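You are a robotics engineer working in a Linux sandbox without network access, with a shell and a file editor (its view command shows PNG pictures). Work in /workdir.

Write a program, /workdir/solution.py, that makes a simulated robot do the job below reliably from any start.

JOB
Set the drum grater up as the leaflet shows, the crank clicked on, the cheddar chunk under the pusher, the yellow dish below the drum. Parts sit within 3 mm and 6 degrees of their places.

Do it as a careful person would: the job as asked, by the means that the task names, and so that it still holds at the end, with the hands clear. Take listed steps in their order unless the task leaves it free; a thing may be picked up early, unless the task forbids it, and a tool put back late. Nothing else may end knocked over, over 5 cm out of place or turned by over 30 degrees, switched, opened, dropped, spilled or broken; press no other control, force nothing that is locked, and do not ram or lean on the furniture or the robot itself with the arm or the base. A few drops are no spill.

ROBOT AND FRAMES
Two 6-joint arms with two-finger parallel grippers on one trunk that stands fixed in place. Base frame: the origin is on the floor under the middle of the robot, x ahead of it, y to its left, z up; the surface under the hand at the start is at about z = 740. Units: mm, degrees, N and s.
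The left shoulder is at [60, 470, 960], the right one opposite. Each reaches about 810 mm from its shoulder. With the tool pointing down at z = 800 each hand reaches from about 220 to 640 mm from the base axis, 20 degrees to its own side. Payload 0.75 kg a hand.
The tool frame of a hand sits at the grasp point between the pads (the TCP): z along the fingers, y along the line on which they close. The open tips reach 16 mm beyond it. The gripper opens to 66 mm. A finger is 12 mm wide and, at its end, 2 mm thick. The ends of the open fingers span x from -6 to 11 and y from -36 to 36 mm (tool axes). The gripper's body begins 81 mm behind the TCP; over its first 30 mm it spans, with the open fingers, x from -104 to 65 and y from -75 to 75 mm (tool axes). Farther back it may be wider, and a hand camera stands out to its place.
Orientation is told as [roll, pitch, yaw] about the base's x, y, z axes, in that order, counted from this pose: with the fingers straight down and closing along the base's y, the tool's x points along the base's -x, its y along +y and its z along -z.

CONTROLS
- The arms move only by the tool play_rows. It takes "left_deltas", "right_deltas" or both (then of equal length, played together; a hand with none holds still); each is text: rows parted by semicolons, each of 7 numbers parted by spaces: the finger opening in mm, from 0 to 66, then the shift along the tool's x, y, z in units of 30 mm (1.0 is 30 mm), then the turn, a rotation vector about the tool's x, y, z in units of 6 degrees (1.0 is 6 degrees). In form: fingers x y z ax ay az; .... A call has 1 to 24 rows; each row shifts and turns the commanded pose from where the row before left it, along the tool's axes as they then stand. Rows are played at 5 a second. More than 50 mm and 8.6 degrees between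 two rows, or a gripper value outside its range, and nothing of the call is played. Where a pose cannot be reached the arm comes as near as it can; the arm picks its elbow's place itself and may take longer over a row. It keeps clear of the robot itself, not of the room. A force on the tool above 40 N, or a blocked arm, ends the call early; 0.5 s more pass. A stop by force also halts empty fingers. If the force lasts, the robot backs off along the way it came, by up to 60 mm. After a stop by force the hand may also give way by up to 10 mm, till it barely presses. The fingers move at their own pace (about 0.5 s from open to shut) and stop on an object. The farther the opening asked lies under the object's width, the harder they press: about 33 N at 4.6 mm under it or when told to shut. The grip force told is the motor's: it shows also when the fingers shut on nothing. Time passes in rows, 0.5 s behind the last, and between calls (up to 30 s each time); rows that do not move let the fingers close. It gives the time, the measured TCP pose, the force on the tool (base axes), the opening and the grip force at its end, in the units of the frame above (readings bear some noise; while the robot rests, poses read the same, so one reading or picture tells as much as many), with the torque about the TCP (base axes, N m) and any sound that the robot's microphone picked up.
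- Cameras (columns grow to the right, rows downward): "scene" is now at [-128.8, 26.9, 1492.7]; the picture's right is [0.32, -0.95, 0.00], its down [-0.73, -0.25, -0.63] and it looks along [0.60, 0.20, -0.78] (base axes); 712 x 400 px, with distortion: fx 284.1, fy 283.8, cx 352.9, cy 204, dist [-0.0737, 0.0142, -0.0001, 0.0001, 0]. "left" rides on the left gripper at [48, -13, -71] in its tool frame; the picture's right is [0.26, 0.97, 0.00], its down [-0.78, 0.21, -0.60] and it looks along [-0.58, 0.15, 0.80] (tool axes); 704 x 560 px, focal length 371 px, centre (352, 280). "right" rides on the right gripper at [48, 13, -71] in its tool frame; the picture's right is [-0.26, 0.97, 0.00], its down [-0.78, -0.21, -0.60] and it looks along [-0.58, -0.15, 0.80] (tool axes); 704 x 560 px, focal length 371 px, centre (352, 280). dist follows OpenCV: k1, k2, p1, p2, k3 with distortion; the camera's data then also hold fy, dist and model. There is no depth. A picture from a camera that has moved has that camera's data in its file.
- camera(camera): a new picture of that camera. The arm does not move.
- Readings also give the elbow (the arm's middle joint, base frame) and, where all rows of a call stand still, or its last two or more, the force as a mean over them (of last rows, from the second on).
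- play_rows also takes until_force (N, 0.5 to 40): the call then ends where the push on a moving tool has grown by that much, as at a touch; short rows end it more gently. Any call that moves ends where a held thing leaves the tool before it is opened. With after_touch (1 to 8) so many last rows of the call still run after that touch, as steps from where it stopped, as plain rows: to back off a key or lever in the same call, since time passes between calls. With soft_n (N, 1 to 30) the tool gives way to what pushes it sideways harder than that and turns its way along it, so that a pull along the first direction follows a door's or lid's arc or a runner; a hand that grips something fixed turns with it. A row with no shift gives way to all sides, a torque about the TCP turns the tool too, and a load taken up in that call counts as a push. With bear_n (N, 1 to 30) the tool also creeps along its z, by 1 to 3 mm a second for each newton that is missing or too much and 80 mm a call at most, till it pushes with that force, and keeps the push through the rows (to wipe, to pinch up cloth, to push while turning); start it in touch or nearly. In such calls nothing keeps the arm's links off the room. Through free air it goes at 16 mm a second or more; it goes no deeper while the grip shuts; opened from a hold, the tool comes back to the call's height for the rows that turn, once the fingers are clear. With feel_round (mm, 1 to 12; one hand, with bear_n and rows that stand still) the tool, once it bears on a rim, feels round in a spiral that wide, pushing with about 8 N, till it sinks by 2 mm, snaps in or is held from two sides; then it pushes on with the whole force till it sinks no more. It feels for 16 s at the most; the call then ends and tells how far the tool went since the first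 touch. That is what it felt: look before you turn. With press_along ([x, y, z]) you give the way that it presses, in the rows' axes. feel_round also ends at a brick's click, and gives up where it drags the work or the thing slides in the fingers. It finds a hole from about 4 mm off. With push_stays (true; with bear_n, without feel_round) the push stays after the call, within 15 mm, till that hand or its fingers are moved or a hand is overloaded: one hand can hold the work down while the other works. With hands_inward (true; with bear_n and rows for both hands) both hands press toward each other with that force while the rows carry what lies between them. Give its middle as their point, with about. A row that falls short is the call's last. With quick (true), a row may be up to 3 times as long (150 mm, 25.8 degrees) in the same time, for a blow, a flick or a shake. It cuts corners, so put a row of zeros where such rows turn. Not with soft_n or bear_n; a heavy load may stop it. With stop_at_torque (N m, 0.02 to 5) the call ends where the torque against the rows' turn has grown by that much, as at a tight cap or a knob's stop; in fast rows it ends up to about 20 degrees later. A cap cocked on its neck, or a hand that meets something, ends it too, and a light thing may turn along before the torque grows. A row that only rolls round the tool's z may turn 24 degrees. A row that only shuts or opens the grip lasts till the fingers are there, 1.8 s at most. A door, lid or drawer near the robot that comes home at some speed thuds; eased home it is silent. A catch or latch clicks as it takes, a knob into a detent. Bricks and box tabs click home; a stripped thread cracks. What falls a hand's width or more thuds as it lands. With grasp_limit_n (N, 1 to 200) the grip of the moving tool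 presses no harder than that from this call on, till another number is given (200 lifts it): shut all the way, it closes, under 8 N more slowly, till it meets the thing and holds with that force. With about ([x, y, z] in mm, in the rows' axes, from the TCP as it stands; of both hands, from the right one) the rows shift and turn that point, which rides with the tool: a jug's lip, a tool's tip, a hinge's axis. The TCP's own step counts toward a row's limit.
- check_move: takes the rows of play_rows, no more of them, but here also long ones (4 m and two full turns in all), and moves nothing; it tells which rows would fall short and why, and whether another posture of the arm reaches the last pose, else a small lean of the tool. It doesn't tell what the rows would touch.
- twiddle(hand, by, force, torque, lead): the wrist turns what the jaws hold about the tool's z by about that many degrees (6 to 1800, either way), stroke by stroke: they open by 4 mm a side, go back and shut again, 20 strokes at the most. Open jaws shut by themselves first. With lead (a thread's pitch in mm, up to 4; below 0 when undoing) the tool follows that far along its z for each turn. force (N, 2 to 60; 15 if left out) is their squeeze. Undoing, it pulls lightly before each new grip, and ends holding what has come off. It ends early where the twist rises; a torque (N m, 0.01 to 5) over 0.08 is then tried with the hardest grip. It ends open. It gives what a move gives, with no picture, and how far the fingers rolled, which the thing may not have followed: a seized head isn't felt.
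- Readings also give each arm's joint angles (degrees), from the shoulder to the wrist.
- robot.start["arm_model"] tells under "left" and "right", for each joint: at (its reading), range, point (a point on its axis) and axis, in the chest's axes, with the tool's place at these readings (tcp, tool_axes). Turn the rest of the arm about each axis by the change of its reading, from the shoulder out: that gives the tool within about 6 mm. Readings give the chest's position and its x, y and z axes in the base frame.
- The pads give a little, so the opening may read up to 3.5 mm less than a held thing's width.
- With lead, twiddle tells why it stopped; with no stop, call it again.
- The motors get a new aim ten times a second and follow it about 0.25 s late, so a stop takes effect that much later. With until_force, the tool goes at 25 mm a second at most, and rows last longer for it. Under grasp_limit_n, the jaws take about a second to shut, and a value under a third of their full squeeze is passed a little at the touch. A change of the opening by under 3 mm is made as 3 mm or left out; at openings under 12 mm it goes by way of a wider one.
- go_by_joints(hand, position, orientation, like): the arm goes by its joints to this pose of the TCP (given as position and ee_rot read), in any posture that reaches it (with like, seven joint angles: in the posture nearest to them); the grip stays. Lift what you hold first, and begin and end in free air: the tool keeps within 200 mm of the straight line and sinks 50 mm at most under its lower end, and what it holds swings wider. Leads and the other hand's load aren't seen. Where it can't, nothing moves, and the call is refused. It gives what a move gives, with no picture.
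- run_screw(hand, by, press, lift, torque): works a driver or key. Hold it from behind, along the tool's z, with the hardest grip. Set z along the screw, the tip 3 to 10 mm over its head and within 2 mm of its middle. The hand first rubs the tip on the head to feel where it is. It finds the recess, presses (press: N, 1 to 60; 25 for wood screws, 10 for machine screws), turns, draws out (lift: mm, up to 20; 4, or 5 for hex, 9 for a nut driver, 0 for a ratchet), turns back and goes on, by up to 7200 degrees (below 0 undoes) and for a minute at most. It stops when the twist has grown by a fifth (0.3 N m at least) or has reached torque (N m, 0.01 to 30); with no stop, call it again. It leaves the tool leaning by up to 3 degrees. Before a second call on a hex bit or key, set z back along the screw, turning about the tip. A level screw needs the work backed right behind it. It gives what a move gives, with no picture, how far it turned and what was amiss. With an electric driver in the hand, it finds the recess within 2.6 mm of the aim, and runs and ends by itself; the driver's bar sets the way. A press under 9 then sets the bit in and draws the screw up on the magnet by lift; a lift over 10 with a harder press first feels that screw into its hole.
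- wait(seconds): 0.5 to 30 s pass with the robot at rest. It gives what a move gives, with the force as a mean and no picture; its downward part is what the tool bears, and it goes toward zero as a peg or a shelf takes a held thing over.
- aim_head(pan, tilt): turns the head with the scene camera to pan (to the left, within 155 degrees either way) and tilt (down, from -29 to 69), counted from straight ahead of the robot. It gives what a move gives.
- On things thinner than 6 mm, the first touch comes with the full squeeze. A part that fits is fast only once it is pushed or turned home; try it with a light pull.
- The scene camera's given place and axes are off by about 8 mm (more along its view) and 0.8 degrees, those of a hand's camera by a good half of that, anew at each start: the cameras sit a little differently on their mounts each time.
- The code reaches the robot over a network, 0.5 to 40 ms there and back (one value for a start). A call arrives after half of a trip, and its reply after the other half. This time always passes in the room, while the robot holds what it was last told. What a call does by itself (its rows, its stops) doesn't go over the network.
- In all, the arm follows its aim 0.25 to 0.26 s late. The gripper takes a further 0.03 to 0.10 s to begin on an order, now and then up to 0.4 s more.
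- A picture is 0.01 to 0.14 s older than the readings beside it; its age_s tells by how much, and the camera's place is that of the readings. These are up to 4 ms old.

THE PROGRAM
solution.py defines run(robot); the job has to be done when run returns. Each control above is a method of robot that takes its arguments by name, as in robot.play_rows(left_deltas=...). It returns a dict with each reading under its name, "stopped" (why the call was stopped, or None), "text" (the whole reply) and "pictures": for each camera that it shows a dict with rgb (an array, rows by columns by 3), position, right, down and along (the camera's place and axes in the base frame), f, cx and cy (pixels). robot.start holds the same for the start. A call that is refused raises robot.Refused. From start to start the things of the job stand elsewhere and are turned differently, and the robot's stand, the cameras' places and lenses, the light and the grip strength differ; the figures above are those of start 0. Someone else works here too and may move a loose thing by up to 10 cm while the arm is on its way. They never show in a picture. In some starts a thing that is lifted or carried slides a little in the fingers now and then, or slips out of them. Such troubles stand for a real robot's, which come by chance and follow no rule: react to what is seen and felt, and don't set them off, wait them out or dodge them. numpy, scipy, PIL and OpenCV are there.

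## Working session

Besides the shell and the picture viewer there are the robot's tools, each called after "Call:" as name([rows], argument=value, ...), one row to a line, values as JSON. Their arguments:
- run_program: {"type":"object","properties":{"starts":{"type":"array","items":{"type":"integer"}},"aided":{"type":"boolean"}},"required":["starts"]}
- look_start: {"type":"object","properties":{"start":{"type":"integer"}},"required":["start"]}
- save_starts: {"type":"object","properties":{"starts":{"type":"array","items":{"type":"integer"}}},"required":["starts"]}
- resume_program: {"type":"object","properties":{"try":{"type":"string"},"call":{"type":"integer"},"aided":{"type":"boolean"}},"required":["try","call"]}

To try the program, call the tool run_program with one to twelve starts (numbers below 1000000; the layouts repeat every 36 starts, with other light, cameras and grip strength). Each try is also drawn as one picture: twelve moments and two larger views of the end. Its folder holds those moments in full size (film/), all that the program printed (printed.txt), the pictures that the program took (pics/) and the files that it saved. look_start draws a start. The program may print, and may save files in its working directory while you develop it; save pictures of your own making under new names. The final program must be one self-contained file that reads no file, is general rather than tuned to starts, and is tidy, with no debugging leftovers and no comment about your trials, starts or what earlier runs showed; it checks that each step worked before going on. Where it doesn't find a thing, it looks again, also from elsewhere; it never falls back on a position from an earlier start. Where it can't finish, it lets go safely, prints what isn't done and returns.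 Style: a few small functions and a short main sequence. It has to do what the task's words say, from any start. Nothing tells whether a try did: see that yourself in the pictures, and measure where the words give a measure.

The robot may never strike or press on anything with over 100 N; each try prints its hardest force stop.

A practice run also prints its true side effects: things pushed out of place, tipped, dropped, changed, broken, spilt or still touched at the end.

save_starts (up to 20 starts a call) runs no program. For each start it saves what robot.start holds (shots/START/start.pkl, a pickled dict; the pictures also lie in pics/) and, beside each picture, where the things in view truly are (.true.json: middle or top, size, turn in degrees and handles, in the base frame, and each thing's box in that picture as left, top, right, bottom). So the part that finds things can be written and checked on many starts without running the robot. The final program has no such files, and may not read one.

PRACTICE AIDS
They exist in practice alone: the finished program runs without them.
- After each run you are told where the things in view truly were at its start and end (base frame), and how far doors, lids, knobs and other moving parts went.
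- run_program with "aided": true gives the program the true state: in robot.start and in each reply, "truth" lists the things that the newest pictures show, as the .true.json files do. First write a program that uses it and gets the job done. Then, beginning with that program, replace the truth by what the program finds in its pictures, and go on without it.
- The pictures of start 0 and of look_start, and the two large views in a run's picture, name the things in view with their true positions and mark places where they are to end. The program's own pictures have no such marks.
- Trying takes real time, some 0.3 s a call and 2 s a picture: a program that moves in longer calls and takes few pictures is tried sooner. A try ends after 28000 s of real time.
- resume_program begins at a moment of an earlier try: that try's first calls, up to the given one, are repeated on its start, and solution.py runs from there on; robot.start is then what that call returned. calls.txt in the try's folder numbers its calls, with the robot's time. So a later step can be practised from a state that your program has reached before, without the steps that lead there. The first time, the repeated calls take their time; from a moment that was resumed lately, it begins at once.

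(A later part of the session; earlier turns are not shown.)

Call:
run_program(starts=[0], aided=true)

```text
start 0: the program ran to its end; ended at 10 s after 15 calls; force stops 0; side effects: none; picture: runs/005_start0/film.png
truly, at the start (base frame, mm): grater base middle [551.0, -9.0, 760.0], turned 99.0 degrees; grater column middle [348.0, -106.0, 777.0], turned 136.0 degrees; grater housing middle [582.0, 184.0, 790.0], turned 103.0 degrees; shredding drum middle [433.0, -71.0, 795.0], turned 1.0 degrees; cheddar chunk middle [615.0, -249.0, 761.0], turned 172.0 degrees; feed chute middle [494.0, -252.0, 770.0], turned -68.0 degrees; food pusher middle [570.0, -191.0, 773.0], turned 180.0 degrees; yellow dish middle [406.0, 197.0, 761.0], turned -33.0 degrees; grater crank middle [347.0, -199.0, 752.0], turned 104.0 degrees; cinnamon tin middle [485.0, 320.0, 748.0], turned 0.0 degrees
truly, at the end (base frame, mm): grater base middle [551.0, -9.0, 760.0], turned 99.0 degrees; grater column middle [348.0, -106.0, 777.0], turned 136.0 degrees; grater housing middle [582.0, 184.0, 790.0], turned 103.0 degrees; shredding drum middle [433.0, -71.0, 795.0], turned 1.0 degrees; cheddar chunk middle [615.0, -249.0, 761.0], turned 172.0 degrees; feed chute middle [494.0, -252.0, 770.0], turned -68.0 degrees; food pusher middle [570.0, -191.0, 773.0], turned 180.0 degrees; yellow dish middle [406.0, 197.0, 761.0], turned -33.0 degrees; grater crank middle [347.0, -199.0, 752.0], turned 104.0 degrees; yellow mailer right inner wall middle [441.0, 427.0, 741.0], turned to 0.0 degrees (shut 90.0, open 0.0); yellow mailer right front ear middle [358.0, 501.0, 741.0], turned to -0.0 degrees (shut 90.0, open 0.0); cinnamon tin middle [485.0, 320.0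, 748.0], turned 0.0 degrees; yellow mailer right wall top middle [441.0, 459.0, 741.0], turned to 0.0 degrees (shut 90.0, open 0.0); yellow mailer right outer wall middle [441.0, 492.0, 741.0], turned to -0.0 degrees (shut 90.0, open 0.0); yellow mailer front wall middle [357.0, 610.0, 741.0], turned to 0.0 degrees (shut 90.0, open 0.0); yellow mailer right back ear middle [523.0, 501.0, 741.0], turned to 0.0 degrees (shut 90.0, open 0.0)
truly, parts that move: yellow mailer right inner wall turns from 90 (shut) to 0 (open) degrees: 0 at the start, 0 to 0 on the way, 0 at the end; yellow mailer right front ear turns from 90 (shut) to 0 (open) degrees: -0 at the start, -0 to -0 on the way, -0 at the end; yellow mailer right wall top turns from 90 (shut) to 0 (open) degrees: 0 at the start, 0 to 0 on the way, 0 at the end; yellow mailer right outer wall turns from 90 (shut) to 0 (open) degrees: -0 at the start, -0 to -0 on the way, -0 at the end; yellow mailer front wall turns from 90 (shut) to 0 (open) degrees: 0 at the start, 0 to 0 on the way, 0 at the end; yellow mailer right back ear turns from 90 (shut) to 0 (open) degrees: 0 at the start, 0 to 0 on the way, 0 at the end
106.0, 777.0], 'size': [30.0, 26.0, 75.0], 'yaw': 136.0, 'tilt': 0, 'foot_top_z': [740.0, 815.0]}, {'name': 'grater housing', 'centre': [582.0, 184.0, 790.0], 'size': [80.0, 67.0, 101.0], 'yaw': 103.0, 'tilt': 0, 'foot_top_z': [740.0, 841.0]}, {'name': 'shredding drum', 'centre': [433.0, -71.0, 795.0], 'size': [56.0, 56.0, 110.0], 'yaw': 1.0, 'tilt': 0, 'foot_top_z': [740.0, 850.0]}, {'name': 'cheddar chunk', 'centre': [615.0, -249.0, 761.0], 'size': [38.0, 30.0, 42.0], 'yaw': 172.0, 'tilt': 0, 'foot_top_z': [740.0, 782.0]}, {'name': 'feed chute', 'centre': [494.0, -252.0, 770.0], 'size': [57.0, 49.0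, 60.0], 'yaw': -68.0, 'tilt': 0, 'foot_top_z': [740.0, 800.0]}, {'name': 'food pusher', 'centre': [570.0, -191.0, 773.0], 'size': [52.0, 44.0, 66.0], 'yaw': 180.0, 'tilt': 0, 'foot_top_z': [740.0, 806.0]}, {'name': 'yellow dish', 'centre': [406.0, 197.0, 761.0], 'size': [86.0, 84.0, 43.0], 'yaw': -33.0, 'tilt': 0, 'foot_top_z': [740.0, 783.0]}, {'name': 'grater crank', 'centre': [347.0, -199.0, 752.0], 'size': [91.0, 24.0, 46.0], 'yaw': 104.0, 'tilt': 86, 'foot_top_z': [737.0, 768.0]}, {'name': 'yellow mailer right inner wall', 'centre': [441.0, 427.0, 741.0], 'handles': [[441.0, 406.0, 741.0]], 'moves': 'turns', 'axis': [-1.0, 0.0, 0.0], 'pivot': [441.0, 456.0, 741.0], 'now': 0.0, 'shut_open': [90.0, 0.0]}, {'name': 'yellow mailer right front ear', 'centre': [358.0, 501.0, 741.0], 'handles': [[362.0, 483.0, 741.0]], 'moves': 'turns', 'axis': [-1.0, 0.0, 0.0], 'pivot': [356.0, 525.0, 741.0], 'now': -0.0, 'shut_open': [90.0, 0.0]}, {'name': 'cinnamon tin', 'centre': [485.0, 320.0, 748.0], 'size': [62.0, 42.0, 17.0], 'yaw': 0.0, 'tilt': 0, 'foot_top_z': [740.0, 757.0]}, {'name': 'yellow mailer right wall top', 'centre': [441.0, 459.0, 741.0], 'moves': 'turns', 'axis': [-1.0, 0.0, 0.0], 'pivot': [441.0, 463.0, 741.0], 'now': 0.0, 'shut_open': [90.0, 0.0]}, {'name': 'yellow mailer right outer wall', 'centre': [441.0, 492.0, 741.0], 'moves': 'turns', 'axis': [-1.0, 0.0, 0.0], 'pivot': [441.0, 522.0, 741.0], 'now': -0.0, 'shut_open': [90.0, 0.0]}, {'name': 'yellow mailer front wall', 'centre': [357.0, 610.0, 741.0], 'moves': 'turns', 'axis': [0.0, 1.0, 0.0], 'pivot': [387.0, 610.0, 741.0], 'now': 0.0, 'shut_open': [90.0, 0.0]}, {'name': 'yellow mailer right back ear', 'centre': [523.0, 501.0, 741.0], 'handles': [[519.0, 483.0, 741.0]], 'moves': 'turns', 'axis': [-1.0, 0.0, 0.0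], 'pivot': [525.0, 525.0, 741.0], 'now': 0.0, 'shut_open': [90.0, 0.0]}], 'pictures': {}}
```

```bash
cd /workdir/runs/005_start0; ls -R; cat calls.txt; cut -c1-600 printed.txt | head -80; tail -30 printed.txt | cut -c1-400
```

```text
.:
calls.txt
film
film.png
pics
printed.txt
solution.py

./film:
00_0s.png
01_0s.png
02_0s.png
03_5s.png
04_5s.png
05_5s.png
06_5s.png
07_5s.png
08_5s.png
09_10s.png
10_10s.png
11_10s.png

./pics:
000_left.json
000_left.png
000_right.json
000_right.png
000_scene.json
000_scene.png
003_right.json
003_right.png
005_right.json
005_right.png
009_right.json
009_right.png
012_right.json
012_right.png
1 1.6 s go_by_joints
2 2.9 s go_by_joints
3 2.9 s camera
4 4.2 s go_by_joints
5 4.2 s camera
6 5.2 s go_by_joints
7 5.2 s camera
8 6.3 s go_by_joints
9 6.3 s camera
10 8.1 s go_by_joints
11 9.4 s aim_head
12 10.1 s play_rows
13 10.1 s check_move
dict_keys(['stopped', 'text', 't', 'left_position', 'left_ee_rot', 'left_force', 'left_wrist_torque', 'left_finger_gap', 'left_grip_force', 'left_joint angles', 'left_elbow', 'right_position', 'right_ee_rot', 'right_force', 'right_wrist_torque', 'right_finger_gap', 'right_grip_force', 'right_joint angles', 'right_elbow', 'chest position', 'chest axes', 'head pan, tilt', 'truth', 'pictures', 'arm_model'])
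['Refused', 'start']
t: 1.6
left_position: [300.6, 348.2, 1045.9]
left_ee_rot: [0.4, 0.8, -0.1]
left_force: [5.7, -4.5, 3.2]
left_wrist_torque: [-0.01, 0.06, 0.11]
left_finger_gap: 65.9
left_grip_force: 0.2
left_joint angles: [26.9, -16.2, 0.0, 109.8, 0.0, 87.3, 26.7]
left_elbow: [36.1, 481.9, 1264.9]
right_position: [421.2, -267.2, 987.6]
right_ee_rot: [-0.5, 1.0, 0.2]
right_force: [-0.5, 1.1, 0.4]
right_wrist_torque: [0.0, -0.09, 0.01]
right_finger_gap: 65.9
right_grip_force: 0.1
right_joint angles: [29.2, 12.4, 0.0, 87.7, 0.1, 81.0, 29.0]
right_elbow: [167.1, -409.9, 1240.1]
chest position: [0.1, 0.1, 960.1]
chest axes: [[1.0, 0.0001, 0.0], [-0.0001, 1.0, 0.0], [0.0, 0.0, 1.0]]
head pan, tilt: [18.9, 51.0]
t: 2.9
left_position: [300.3, 348.4, 1045.6]
left_ee_rot: [0.4, 0.8, -0.1]
left_force: [5.8, -4.8, 3.1]
left_wrist_torque: [-0.02, 0.08, 0.1]
left_finger_gap: 65.9
left_grip_force: 0.0
left_joint angles: [26.8, -16.3, 0.0, 110.0, 0.0, 87.3, 26.6]
left_elbow: [36.1, 481.9, 1264.9]
right_position: [476.9, -123.7, 1008.1]
right_ee_rot: [-1.0, -33.0, 15.6]
right_force: [-6.6, -7.3, -2.2]
right_wrist_torque: [-0.12, 0.07, 0.09]
right_finger_gap: 65.9
right_grip_force: 0.1
right_joint angles: [45.8, 18.3, 0.0, 81.4, -21.1, 53.4, 39.1]
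right_elbow: [165.1, -362.2, 1226.2]
chest position: [0.1, 0.1, 960.1]
chest axes: [[1.0, 0.0, 0.0], [0.0, 1.0, 0.0], [0.0, 0.0, 1.0]]
head pan, tilt: [18.9, 51.0]
taken dict_keys(['stopped', 'text', 'taken', 'truth', 'pictures'])
t: 4.2
left_position: [300.2, 348.5, 1045.5]
left_ee_rot: [0.4, 0.8, -0.1]
left_force: [5.7, -4.5, 2.0]
left_wrist_torque: [-0.02, 0.12, 0.05]
left_finger_gap: 65.9
left_grip_force: 0.0
left_joint angles: [26.8, -16.3, 0.0, 110.0, 0.0, 87.2, 26.6]
left_elbow: [36.1, 481.9, 1264.9]
right_position: [596.5, -132.0, 985.2]
right_ee_rot: [-0.5, -33.2, 15.0]
right_force: [-12.6, -8.5, -3.1]
right_wrist_torque: [0.09, -0.08, -0.05]
right_finger_gap: 65.9
right_grip_force: 0.2
right_joint angles: [35.9, 38.0, 0.0, 53.4, -13.9, 58.1, 25.2]
right_elbow: [247.9, -333.9, 1159.9]
chest position: [0.1, 0.1, 960.1]
chest axes: [[1.0, 0.0, 0.0], [0.0, 1.0, 0.0], [0.0, 0.0, 1.0]]
head pan, tilt: [18.9, 51.0]
taken dict_keys(['stopped', 'text', 'taken', 'truth', 'pictures'])
refused it found no way there; nothing moved
t: 5.2
left_position: [300.1, 348.6, 1045.4]
left_ee_rot: [0.4, 0.8, -0.1]
left_force: [5.2, -3.2, 2.5]
left_wrist_torque: [-0.03, 0.07, 0.11]
left_finger_gap: 65.9
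left_grip_force: 0.0
left_joint angles: [26.8, -16.3, 0.0, 110.0, 0.0, 87.2, 26.6]
left_elbow: [36.1, 481.9, 1264.9]
right_position: [615.4, -94.0, 904.1]
right_ee_rot: [-1.1, -37.9, 15.6]
right_force: [-11.6, -9.4, 0.4]
right_wrist_torque: [-0.08, 0.1, 0.02]
right_finger_gap: 65.9
right_grip_force: 0.2
right_grip_force: 0.0
right_joint angles: [26.8, -16.3, 0.0, 110.0, 0.0, 87.2, 26.7]
right_elbow: [36.1, -481.9, 1265.0]
chest position: [0.1, 0.1, 960.1]
chest axes: [[1.0, 0.0, 0.0], [0.0, 1.0, 0.0], [0.0, 0.0, 1.0]]
head pan, tilt: [0.0, 45.1] dict_keys([])
t: 10.1
left_position: [299.6, 348.8, 1045.2]
left_ee_rot: [0.4, 0.9, -0.1]
left_force: [3.8, -2.3, 1.4]
left_mean force: [3.76, -3.15, 1.95]
left_wrist_torque: [0.01, 0.05, 0.08]
left_finger_gap: 65.9
left_grip_force: 0.1
left_joint angles: [26.8, -16.4, 0.0, 110.1, 0.0, 87.2, 26.6]
left_elbow: [36.1, 481.9, 1264.9]
right_position: [300.3, -348.7, 1045.1]
right_ee_rot: [-0.4, 0.8, 0.0]
right_force: [5.3, 3.5, 2.0]
right_mean force: [5.21, 3.91, 2.62]
right_wrist_torque: [-0.04, -0.07, -0.05]
right_finger_gap: 65.9
right_grip_force: 0.0
right_joint angles: [26.7, -16.3, 0.0, 110.1, 0.0, 87.2, 26.7]
right_elbow: [36.1, -481.9, 1265.0]
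right joints allow a turn about the tool's z of: [140.0, -200.0]
chest position: [0.1, 0.1, 960.1]
chest axes: [[1.0, 0.0, 0.0], [0.0, 1.0, 0.0], [0.0, 0.0, 1.0]]
head pan, tilt: [0.0, 45.1] dict_keys([])
{'stopped': None, 'text': 'every row is in reach', 'every row is in reach': '', 'truth': [{'name': 'grater base', 'centre': [551.0, -9.0, 760.0], 'size': [200.0, 104.0, 40.0], 'yaw': 99.0, 'tilt': 0, 'foot_top_z': [740.0, 780.0]}, {'name': 'grater column', 'centre': [348.0, -106.0, 777.0], 'size': [30.0, 26.0, 75.0], 'yaw': 136.0, 'tilt': 0, 'foot_top_z': [740.0, 815.0]}, {'name': 'grater housing'
```

View /workdir/runs/005_start0/film.png

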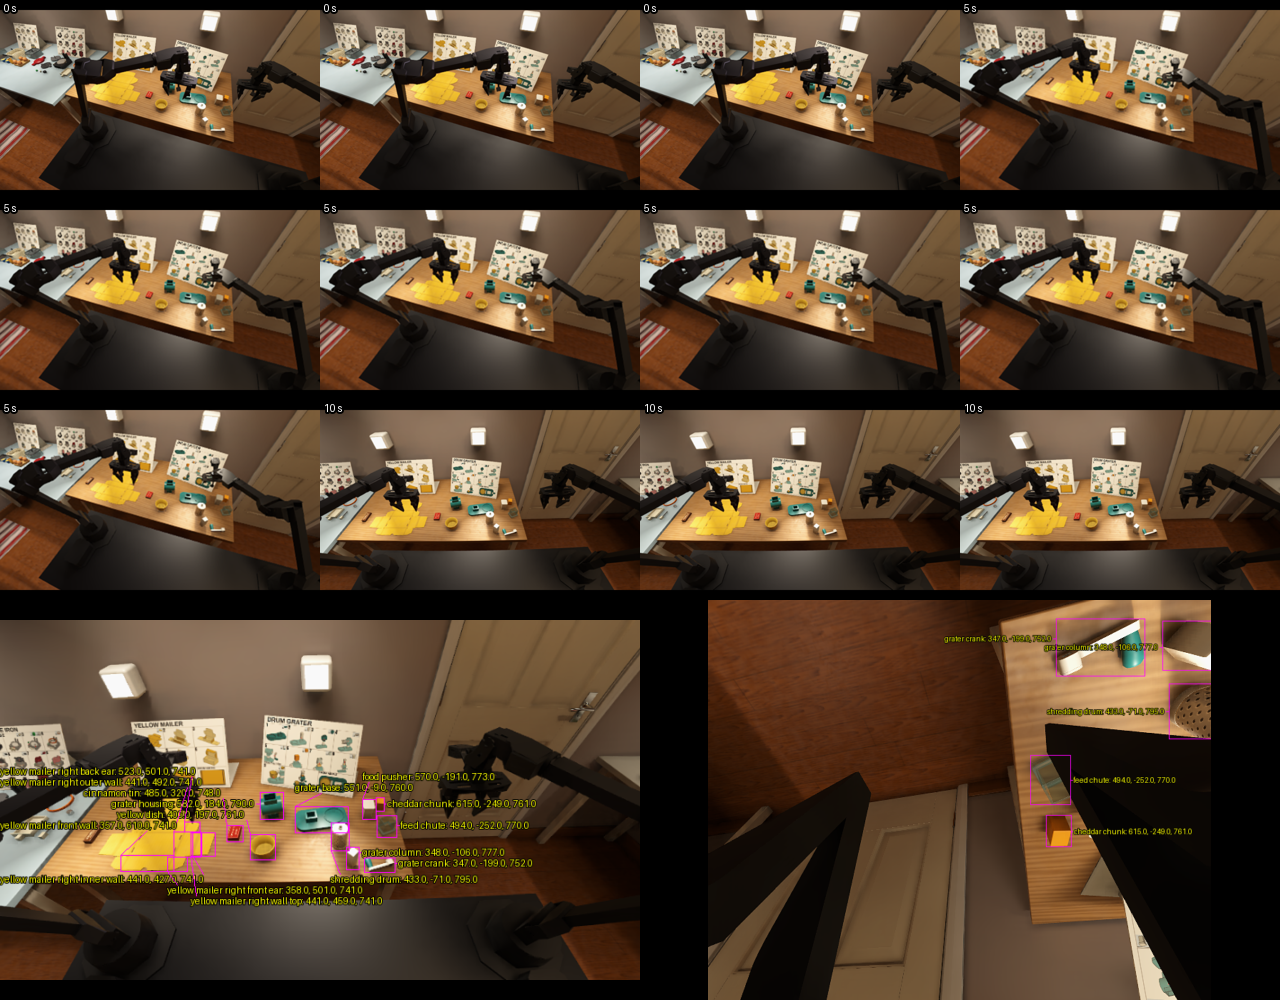

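```bash
cd /workdir; mkdir -p v; cat > up.py <<'E'
import sys,cv2,numpy as np
# up.py out scale cols file[:x0,y0,x1,y1][:r] ...
out,sc,cols=sys.argv[1],float(sys.argv[2]),int(sys.argv[3]); ims=[]
for a in sys.argv[4:]:
    p=a.split(':'); im=cv2.imread(p[0])
    for q in p[1:]:
        if q=='r': im=im[::-1,::-1]
        elif q=='g': im=(255*(im/255.)**0.55).astype(np.uint8)
        else: x0,y0,x1,y1=map(int,q.split(',')); im=im[y0:y1,x0:x1]
    ims.append(cv2.resize(np.ascontiguousarray(im),None,fx=sc,fy=sc,interpolation=cv2.INTER_CUBIC if sc>=1 else cv2.INTER_AREA))
H=max(i.shape[0] for i in ims);W=max(i.shape[1] for i in ims);rows=-(-len(ims)//cols)
o=np.zeros((H*rows,W*cols,3),np.uint8)
for k,i in enumerate(ims): o[k//cols*H:k//cols*H+i.shape[0],k%cols*W:k%cols*W+i.shape[1]]=i
cv2.imwrite(out,o)
E
P=runs/005_start0/pics; python3 up.py v/a.png 1 2 $P/003_right.png:r $P/005_right.png:r $P/009_right.png:r $P/012_right.png:r
```

```text
(no output)
```

View /workdir/v/a.png

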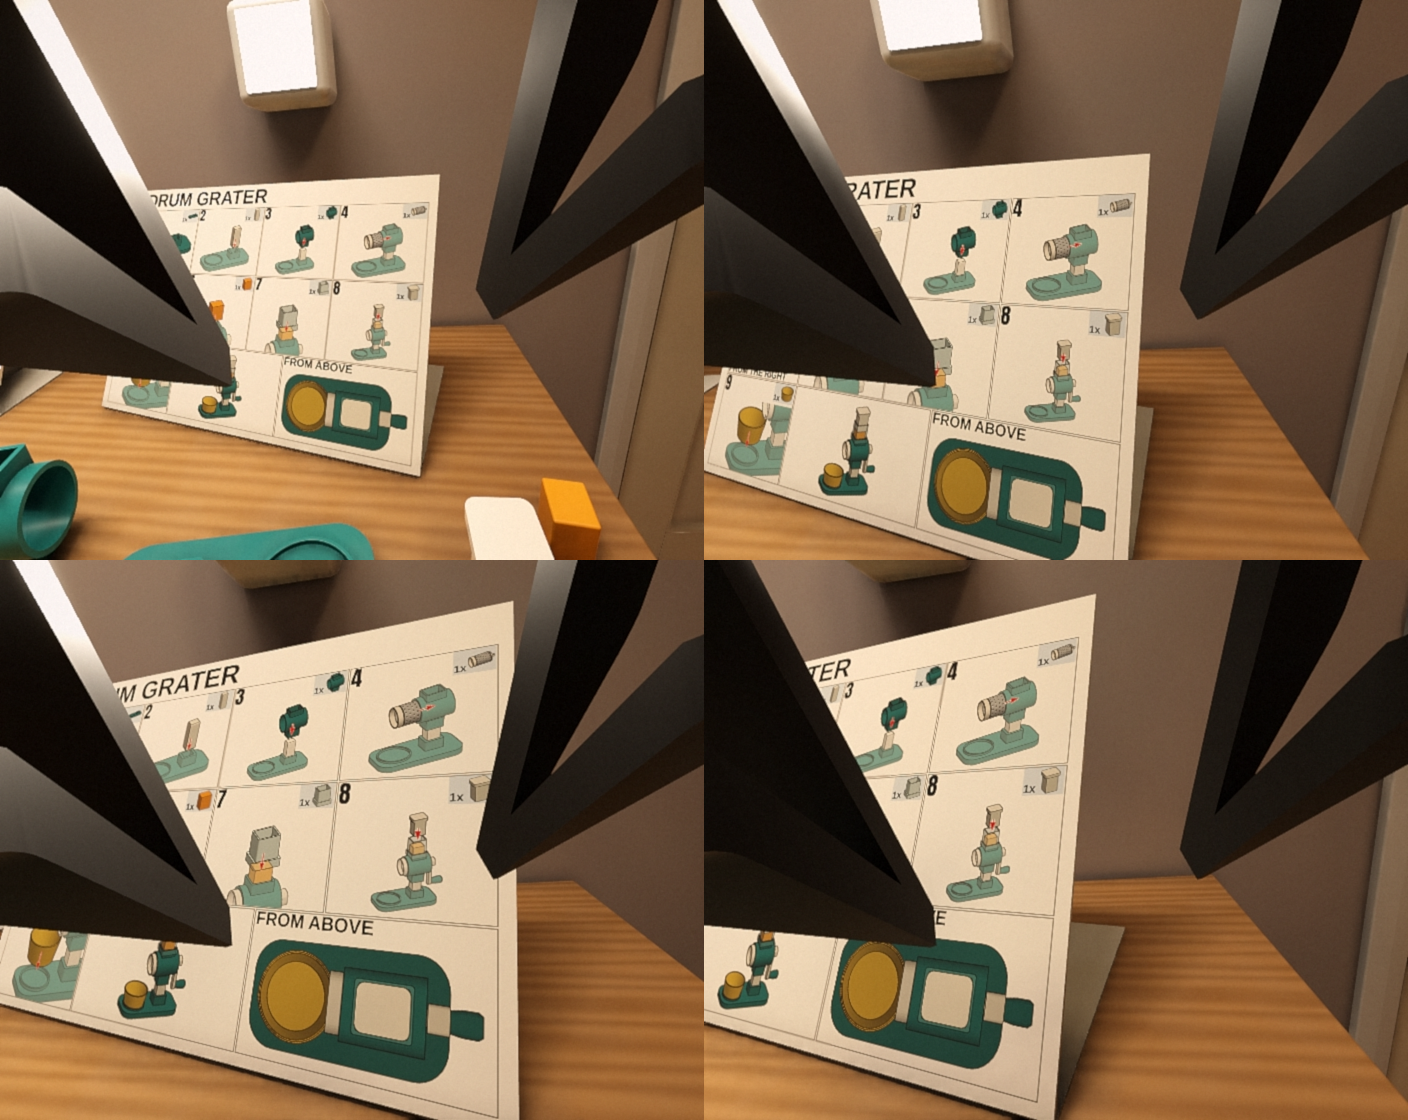

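```bash
cd /workdir; cat > devlib.py <<'E'
import numpy as np, pickle, json, cv2
from scipy.spatial.transform import Rotation as Rot
R0=np.diag([-1.,1,-1])
def rpy2R(r): return Rot.from_euler('xyz',r,degrees=True).as_matrix()@R0
def R2rpy(R): return Rot.from_matrix(R@R0).as_euler('xyz',degrees=True)
def rv(v): return Rot.from_rotvec(v,degrees=True).as_matrix()
def unit(v): v=np.asarray(v,float); return v/np.linalg.norm(v)
def T(R=np.eye(3),p=(0,0,0)):
    M=np.eye(4); M[:3,:3]=R; M[:3,3]=p; return M
inv=np.linalg.inv
SIDE={'left':1,'right':-1}
def shoulder(h): return np.array([60,470*SIDE[h],960.])
def fk(h,q,all=False):
    s=-SIDE[h]
    A=T(rv([0,0,s*q[0]])@rv([0,q[1],0]),shoulder(h))
    B=A@T(rv([0,q[3]-90,0]),[60,0,300])
    C=B@T(rv([s*q[4],0,0])@rv([0,q[5],0]),[300,0,0])
    D=C@T(rv([s*q[6],0,0])@np.array([[0,0,1.],[0,1,0],[-1,0,0]]),[200,0,0])
    return (A,B,C,D) if all else D
def ik(h,M):
    s=-SIDE[h]; w=M[:3,3]-200*M[:3,2]-shoulder(h)
    a=np.degrees(np.arctan2(w[1],w[0])); r=np.hypot(w[0],w[1]); d=np.linalg.norm(w); L=np.hypot(60,300)
    if d>L+300-1 or d<60: return None
    el=np.degrees(np.arctan2(w[2],r)); al=np.degrees(np.arccos((L*L+d*d-9e4)/(2*L*d))); be=np.degrees(np.arccos((9e4+d*d-L*L)/(600*d)))
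    q2=90-el-al-11.31; pit=be-el; q4=pit+90-q2
    Rb=rv([0,0,a])@rv([0,pit,0]); W=Rb.T@M[:3,:3]@np.array([[0,0,1.],[0,1,0],[-1,0,0]]).T
    e=Rot.from_matrix(W).as_euler('XYX',degrees=True)
    return np.array([s*a,q2,0,q4,s*e[0],e[1],s*e[2]])
def mount(h):
    s=SIDE[h]
    al=unit([-0.5792,0.1552*s,0.8]); ri=unit([0.2588*s,0.9659,0]); dn=np.cross(al,ri)
    return T(np.c_[ri,dn,al],[48,-13*s,-71])
def campose(p): return T(np.c_[p['right'],p['down'],p['along']],p['position'])
def toolpose(r,h): return T(rpy2R(r[h+'_ee_rot']),r[h+'_position'])
def lookat(h,cam,tgt,pix=(352,150),roll=0):
    """tool pose with camera at cam, target at pixel pix, the picture's down pointing up/away"""
    d=unit(np.subtract(tgt,cam)); c=unit([(pix[0]-352)/370.8,(pix[1]-280)/370.8,1])
    rad=np.subtract(cam,shoulder(h)); rad[2]=0
    up=unit(np.array([0,0,1.])+0.7*unit(rad)) if d[2]<-0.8 else np.array([0,0,1.])
    x=unit(np.cross(up,d)); A=np.c_[x,np.cross(d,x),d]@rv([0,0,roll])
    x=unit(np.cross([0,1,0],c)); B=np.c_[x,np.cross(c,x),c]
    return T(A@B.T,cam)@inv(mount(h))
def okq(q): return q is not None and -100<q[1]<68 and 14<q[3]<170 and abs(q[5])<120 and abs(q[4])<170 and abs(q[6])<170
E
cat > t.py <<'E'
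from devlib import *
np.set_printoptions(precision=2,suppress=True)
Ms={'left':[],'right':[]}
for s in range(36):
    d=pickle.load(open(f'shots/{s}/start.pkl','rb'))
    for h in SIDE:
        M=fk(h,d['arm_model'][h]['at']); N=toolpose(d,h)
        if s<3: print(M[:3,3]-N[:3,3],R2rpy(M[:3,:3])-d[h+'_ee_rot'],ik(h,N)-d['arm_model'][h]['at'])
        Ms[h].append(inv(N)@campose(d['pictures'][h]))
np.set_printoptions(precision=4,suppress=True)
for h in SIDE: print(np.mean(Ms[h],0),np.std(Ms[h],0),mount(h),sep='\n')
E
python3 t.py
```

```text
[ 0.15 -0.18 -0.5 ] [-0.02  0.07 -0.07] [ 0.04 -0.06  0.   -0.01 -0.07  0.05  0.1 ]
[ 0.36 -0.04 -0.35] [-0.01  0.    0.03] [ 0.02 -0.07  0.    0.03  0.01  0.03  0.06]
[ 0.13 -0.32 -0.39] [-0.05  0.06 -0.07] [ 0.03 -0.06  0.    0.02 -0.07  0.05  0.09]
[ 0.14  0.15 -0.28] [-0.01  0.06  0.07] [ 0.01 -0.08  0.    0.05 -0.03 -0.03  0.09]
[ 0.32 -0.54 -0.41] [ 0.04  0.06 -0.1 ] [-0.02 -0.17  0.    0.16 -0.01 -0.06  0.08]
[-0.03  0.27 -0.36] [ 0.03  0.05 -0.01] [ 0.01 -0.04  0.   -0.01 -0.06  0.05 -0.01]
[[  0.2558  -0.7757  -0.5769  48.0264]
 [  0.9667   0.2051   0.1529 -12.6777]
 [ -0.0003  -0.5968   0.8024 -72.0058]
 [  0.       0.       0.       1.    ]]
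[[0.0011 0.0005 0.0008 0.5111]
 [0.0003 0.0013 0.0012 0.3785]
 [0.0014 0.0007 0.0005 0.4834]
 [0.     0.     0.     0.    ]]
[[  0.2588  -0.7729  -0.5793  48.    ]
 [  0.9659   0.2071   0.1552 -13.    ]
 [  0.      -0.5998   0.8002 -71.    ]
 [  0.       0.       0.       1.    ]]
[[ -0.2561  -0.7756  -0.577   48.1286]
 [  0.9666  -0.2057  -0.1526  12.7687]
 [ -0.0003  -0.5968   0.8024 -69.9138]
 [  0.       0.       0.       1.    ]]
[[0.001  0.0006 0.0008 0.5207]
 [0.0003 0.0011 0.0011 0.5378]
 [0.0011 0.0008 0.0006 0.2436]
 [0.     0.     0.     0.    ]]
[[ -0.2588  -0.7729  -0.5793  48.    ]
 [  0.9659  -0.2071  -0.1552  13.    ]
 [  0.      -0.5998   0.8002 -71.    ]
 [  0.       0.       0.       1.    ]]
```

```bash
cd /workdir; cat > p_tour.py <<'E'
PARK={'left':[300,400,1080],'right':[300,-400,1080]}
def goto(robot,h,M):
    q=ik(h,M)
    try:
        r=robot.go_by_joints(hand=h,position=[round(float(x),1) for x in M[:3,3]],orientation=[round(float(x),1) for x in R2rpy(M[:3,:3])],like=[float(x) for x in q])
        return r
    except robot.Refused as e:
        print('refused',e)
def run(robot):
    out=[]
    truth={t['name']:t for t in robot.start['truth']}
    robot.go_by_joints(hand='right',position=PARK['right'],orientation=[0,0,0])
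    robot.go_by_joints(hand='left',position=PARK['left'],orientation=[0,0,0])
    for h in ('left','right'):
        jobs=[]
        for y in ([100,30] if h=='left' else [-40,-110]):
            for z in (900,830):
                jobs.append(('leaf',lookat(h,[600,y+25*SIDE[h],z+95],[750+(z-830)*.3,y,z],(352,150))))
        for n,t in truth.items():
            if 'size' not in t or 'tin' in n: continue
            c=np.array(t['centre']); k=0
            for el,dist in((85,200),(50,190)):
                for az in range(0,360,60 if el<80 else 360):
                    rad=c-shoulder(h); a=np.arctan2(-rad[1],-rad[0])+np.radians(az)
                    cam=c+dist*np.array([np.cos(a)*np.cos(np.radians(el)),np.sin(a)*np.cos(np.radians(el)),np.sin(np.radians(el))])
                    M=lookat(h,cam,c,(352,150))
                    if okq(ik(h,M)) and M[2,3]>872 and M[0,3]<660 and M[2,2]<0.1: jobs.append((n,M))
        for n,M in jobs:
            if not okq(ik(h,M)): print('no',n); continue
            r=goto(robot,h,M)
            if r is None: continue
            r=robot.wait(seconds=1)
            p=robot.camera(camera=h)
            print(len(out),h,n)
            out.append(dict(h=h,n=n,r={k:v for k,v in r.items() if k not in('text',)},pic=p['pictures'][h],truth=p['truth'],cmd=M))
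            M2=M.copy(); M2[2,3]+=60
            if okq(ik(h,M2)): goto(robot,h,M2)
        robot.go_by_joints(hand=h,position=PARK[h],orientation=[0,0,0])
    pickle.dump(out,open('tour.pkl','wb'))
E
cat devlib.py p_tour.py > solution.py
```

```text
(no output)
```

Call:
run_program(starts=[0], aided=true)

```text
start 0: the program ran to its end; ended at 92 s after 80 calls; force stops 0; side effects: none; picture: runs/006_start0/film.png
truly, at the start (base frame, mm): grater base middle [551.0, -9.0, 760.0], turned 99.0 degrees; grater column middle [348.0, -106.0, 777.0], turned 136.0 degrees; grater housing middle [582.0, 184.0, 790.0], turned 103.0 degrees; shredding drum middle [433.0, -71.0, 795.0], turned 1.0 degrees; cheddar chunk middle [615.0, -249.0, 761.0], turned 172.0 degrees; feed chute middle [494.0, -252.0, 770.0], turned -68.0 degrees; food pusher middle [570.0, -191.0, 773.0], turned 180.0 degrees; yellow dish middle [406.0, 197.0, 761.0], turned -33.0 degrees; grater crank middle [347.0, -199.0, 752.0], turned 104.0 degrees; cinnamon tin middle [485.0, 320.0, 748.0], turned 0.0 degrees
truly, at the end (base frame, mm): grater base middle [551.0, -9.0, 760.0], turned 99.0 degrees; grater housing middle [582.0, 184.0, 790.0], turned 103.0 degrees; shredding drum middle [381.0, 77.0, 768.0], turned -95.0 degrees; cheddar chunk middle [615.0, -249.0, 761.0], turned 172.0 degrees; feed chute middle [494.0, -252.0, 770.0], turned -68.0 degrees; food pusher middle [570.0, -191.0, 773.0], turned 180.0 degrees; yellow dish middle [406.0, 197.0, 761.0], turned -33.0 degrees; grater crank middle [347.0, -200.0, 752.0], turned 104.0 degrees; yellow mailer right front ear middle [358.0, 501.0, 741.0], turned to -0.0 degrees (shut 90.0, open 0.0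); yellow mailer right inner wall middle [441.0, 427.0, 741.0], turned to 0.0 degrees (shut 90.0, open 0.0); yellow mailer right wall top middle [441.0, 459.0, 741.0], turned to 0.0 degrees (shut 90.0, open 0.0); yellow mailer right outer wall middle [441.0, 492.0, 741.0], turned to -0.0 degrees (shut 90.0, open 0.0); cinnamon tin middle [485.0, 320.0, 748.0], turned 0.0 degrees; yellow mailer front wall middle [357.0, 610.0, 741.0], turned to 0.0 degrees (shut 90.0, open 0.0); yellow mailer right back ear middle [523.0, 501.0, 741.0], turned to 0.0 degrees (shut 90.0, open 0.0); yellow mailer middle [441.0, 610.0, 741.0], turned -90.0 degrees
truly, parts that move: yellow mailer right front ear turns from 90 (shut) to 0 (open) degrees: -0 at the start, -0 to -0 on the way, -0 at the end; yellow mailer right inner wall turns from 90 (shut) to 0 (open) degrees: 0 at the start, 0 to 0 on the way, 0 at the end; yellow mailer right wall top turns from 90 (shut) to 0 (open) degrees: 0 at the start, 0 to 0 on the way, 0 at the end; yellow mailer right outer wall turns from 90 (shut) to 0 (open) degrees: -0 at the start, -0 to -0 on the way, -0 at the end; yellow mailer front wall turns from 90 (shut) to 0 (open) degrees: 0 at the start, 0 to 0 on the way, 0 at the end; yellow mailer right back ear turns from 90 (shut) to 0 (open) degrees: 0 at the start, 0 to 0 on the way, 0 at the end; yellow mailer right lid wing turns from 90 (shut) to 0 (open) degrees: 0 at the start, 0 to 0 on the way, 0 at the end
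no leaf
no leaf
no leaf
no leaf
0 left grater column
1 left grater column
2 left grater column
3 left grater housing
4 left grater housing
5 left grater housing
6 left shredding drum
7 left yellow dish
no leaf
no leaf
no leaf
8 right leaf
9 right grater column
10 right grater column
11 right grater column
12 right grater column
13 right grater column
14 right grater column
15 right grater column
16 right shredding drum
17 right shredding drum
18 right shredding drum
19 right feed chute
```

```bash
cd /workdir; P=runs/006_start0/pics; ls $P runs/006_start0; python3 up.py v/a.png 0.5 5 $(ls $P/*_left.png $P/*_right.png | grep -v 000_ | sort | sed 's/$/:r/')
```

```text
runs/006_start0:
calls.txt
film
film.png
pics
printed.txt
solution.py
tour.pkl

runs/006_start0/pics:
000_left.json
000_left.png
000_right.json
000_right.png
000_scene.json
000_scene.png
006_left.json
006_left.png
010_left.json
010_left.png
014_left.json
014_left.png
017_left.json
017_left.png
022_left.json
022_left.png
027_left.json
027_left.png
032_left.json
032_left.png
036_left.json
036_left.png
042_right.json
042_right.png
046_right.json
046_right.png
051_right.json
051_right.png
055_right.json
055_right.png
060_right.json
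060_right.png
065_right.json
065_right.png
068_right.json
068_right.png
073_right.json
073_right.png
078_right.json
078_right.png
083_right.json
083_right.png
088_right.json
088_right.png
092_right.json
092_right.png
```

View /workdir/v/a.png

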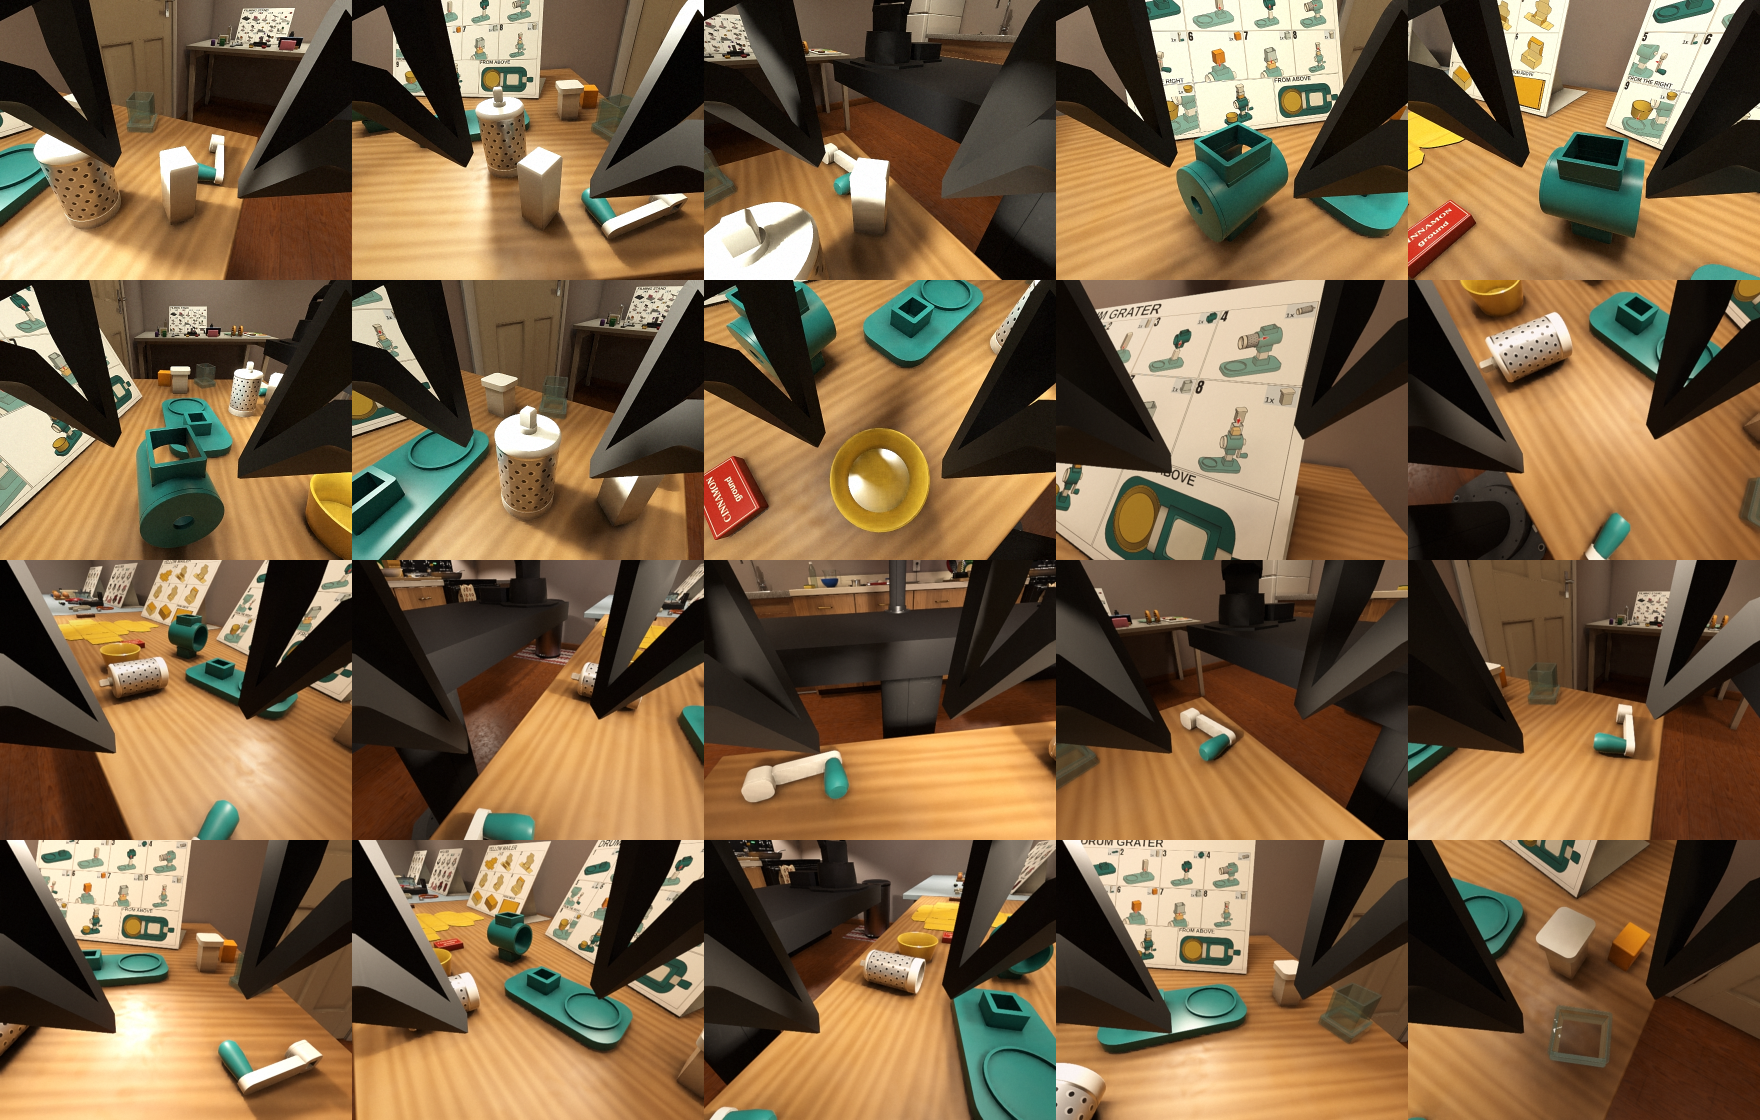

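```bash
cd /workdir; P=runs/006_start0/pics; python3 up.py v/a.png 2.2 3 $P/017_left.png:r:200,220,500,500:g $P/022_left.png:r:200,230,500,510:g $P/027_left.png:r:200,220,500,560:g $P/032_left.png:r:220,220,520,500 $P/010_left.png:r:200,150,500,480 $P/046_right.png:r:100,0,400,280; python3 up.py v/b.png 2.2 3 $P/060_right.png:r:50,300,350,560 $P/065_right.png:r:200,250,500,500 $P/068_right.png:r:300,250,600,500 $P/073_right.png:r:400,330,700,560 $P/010_left.png:r:404,300,704,560 $P/092_right.png:r:220,120,520,480
```

```text
(no output)
```

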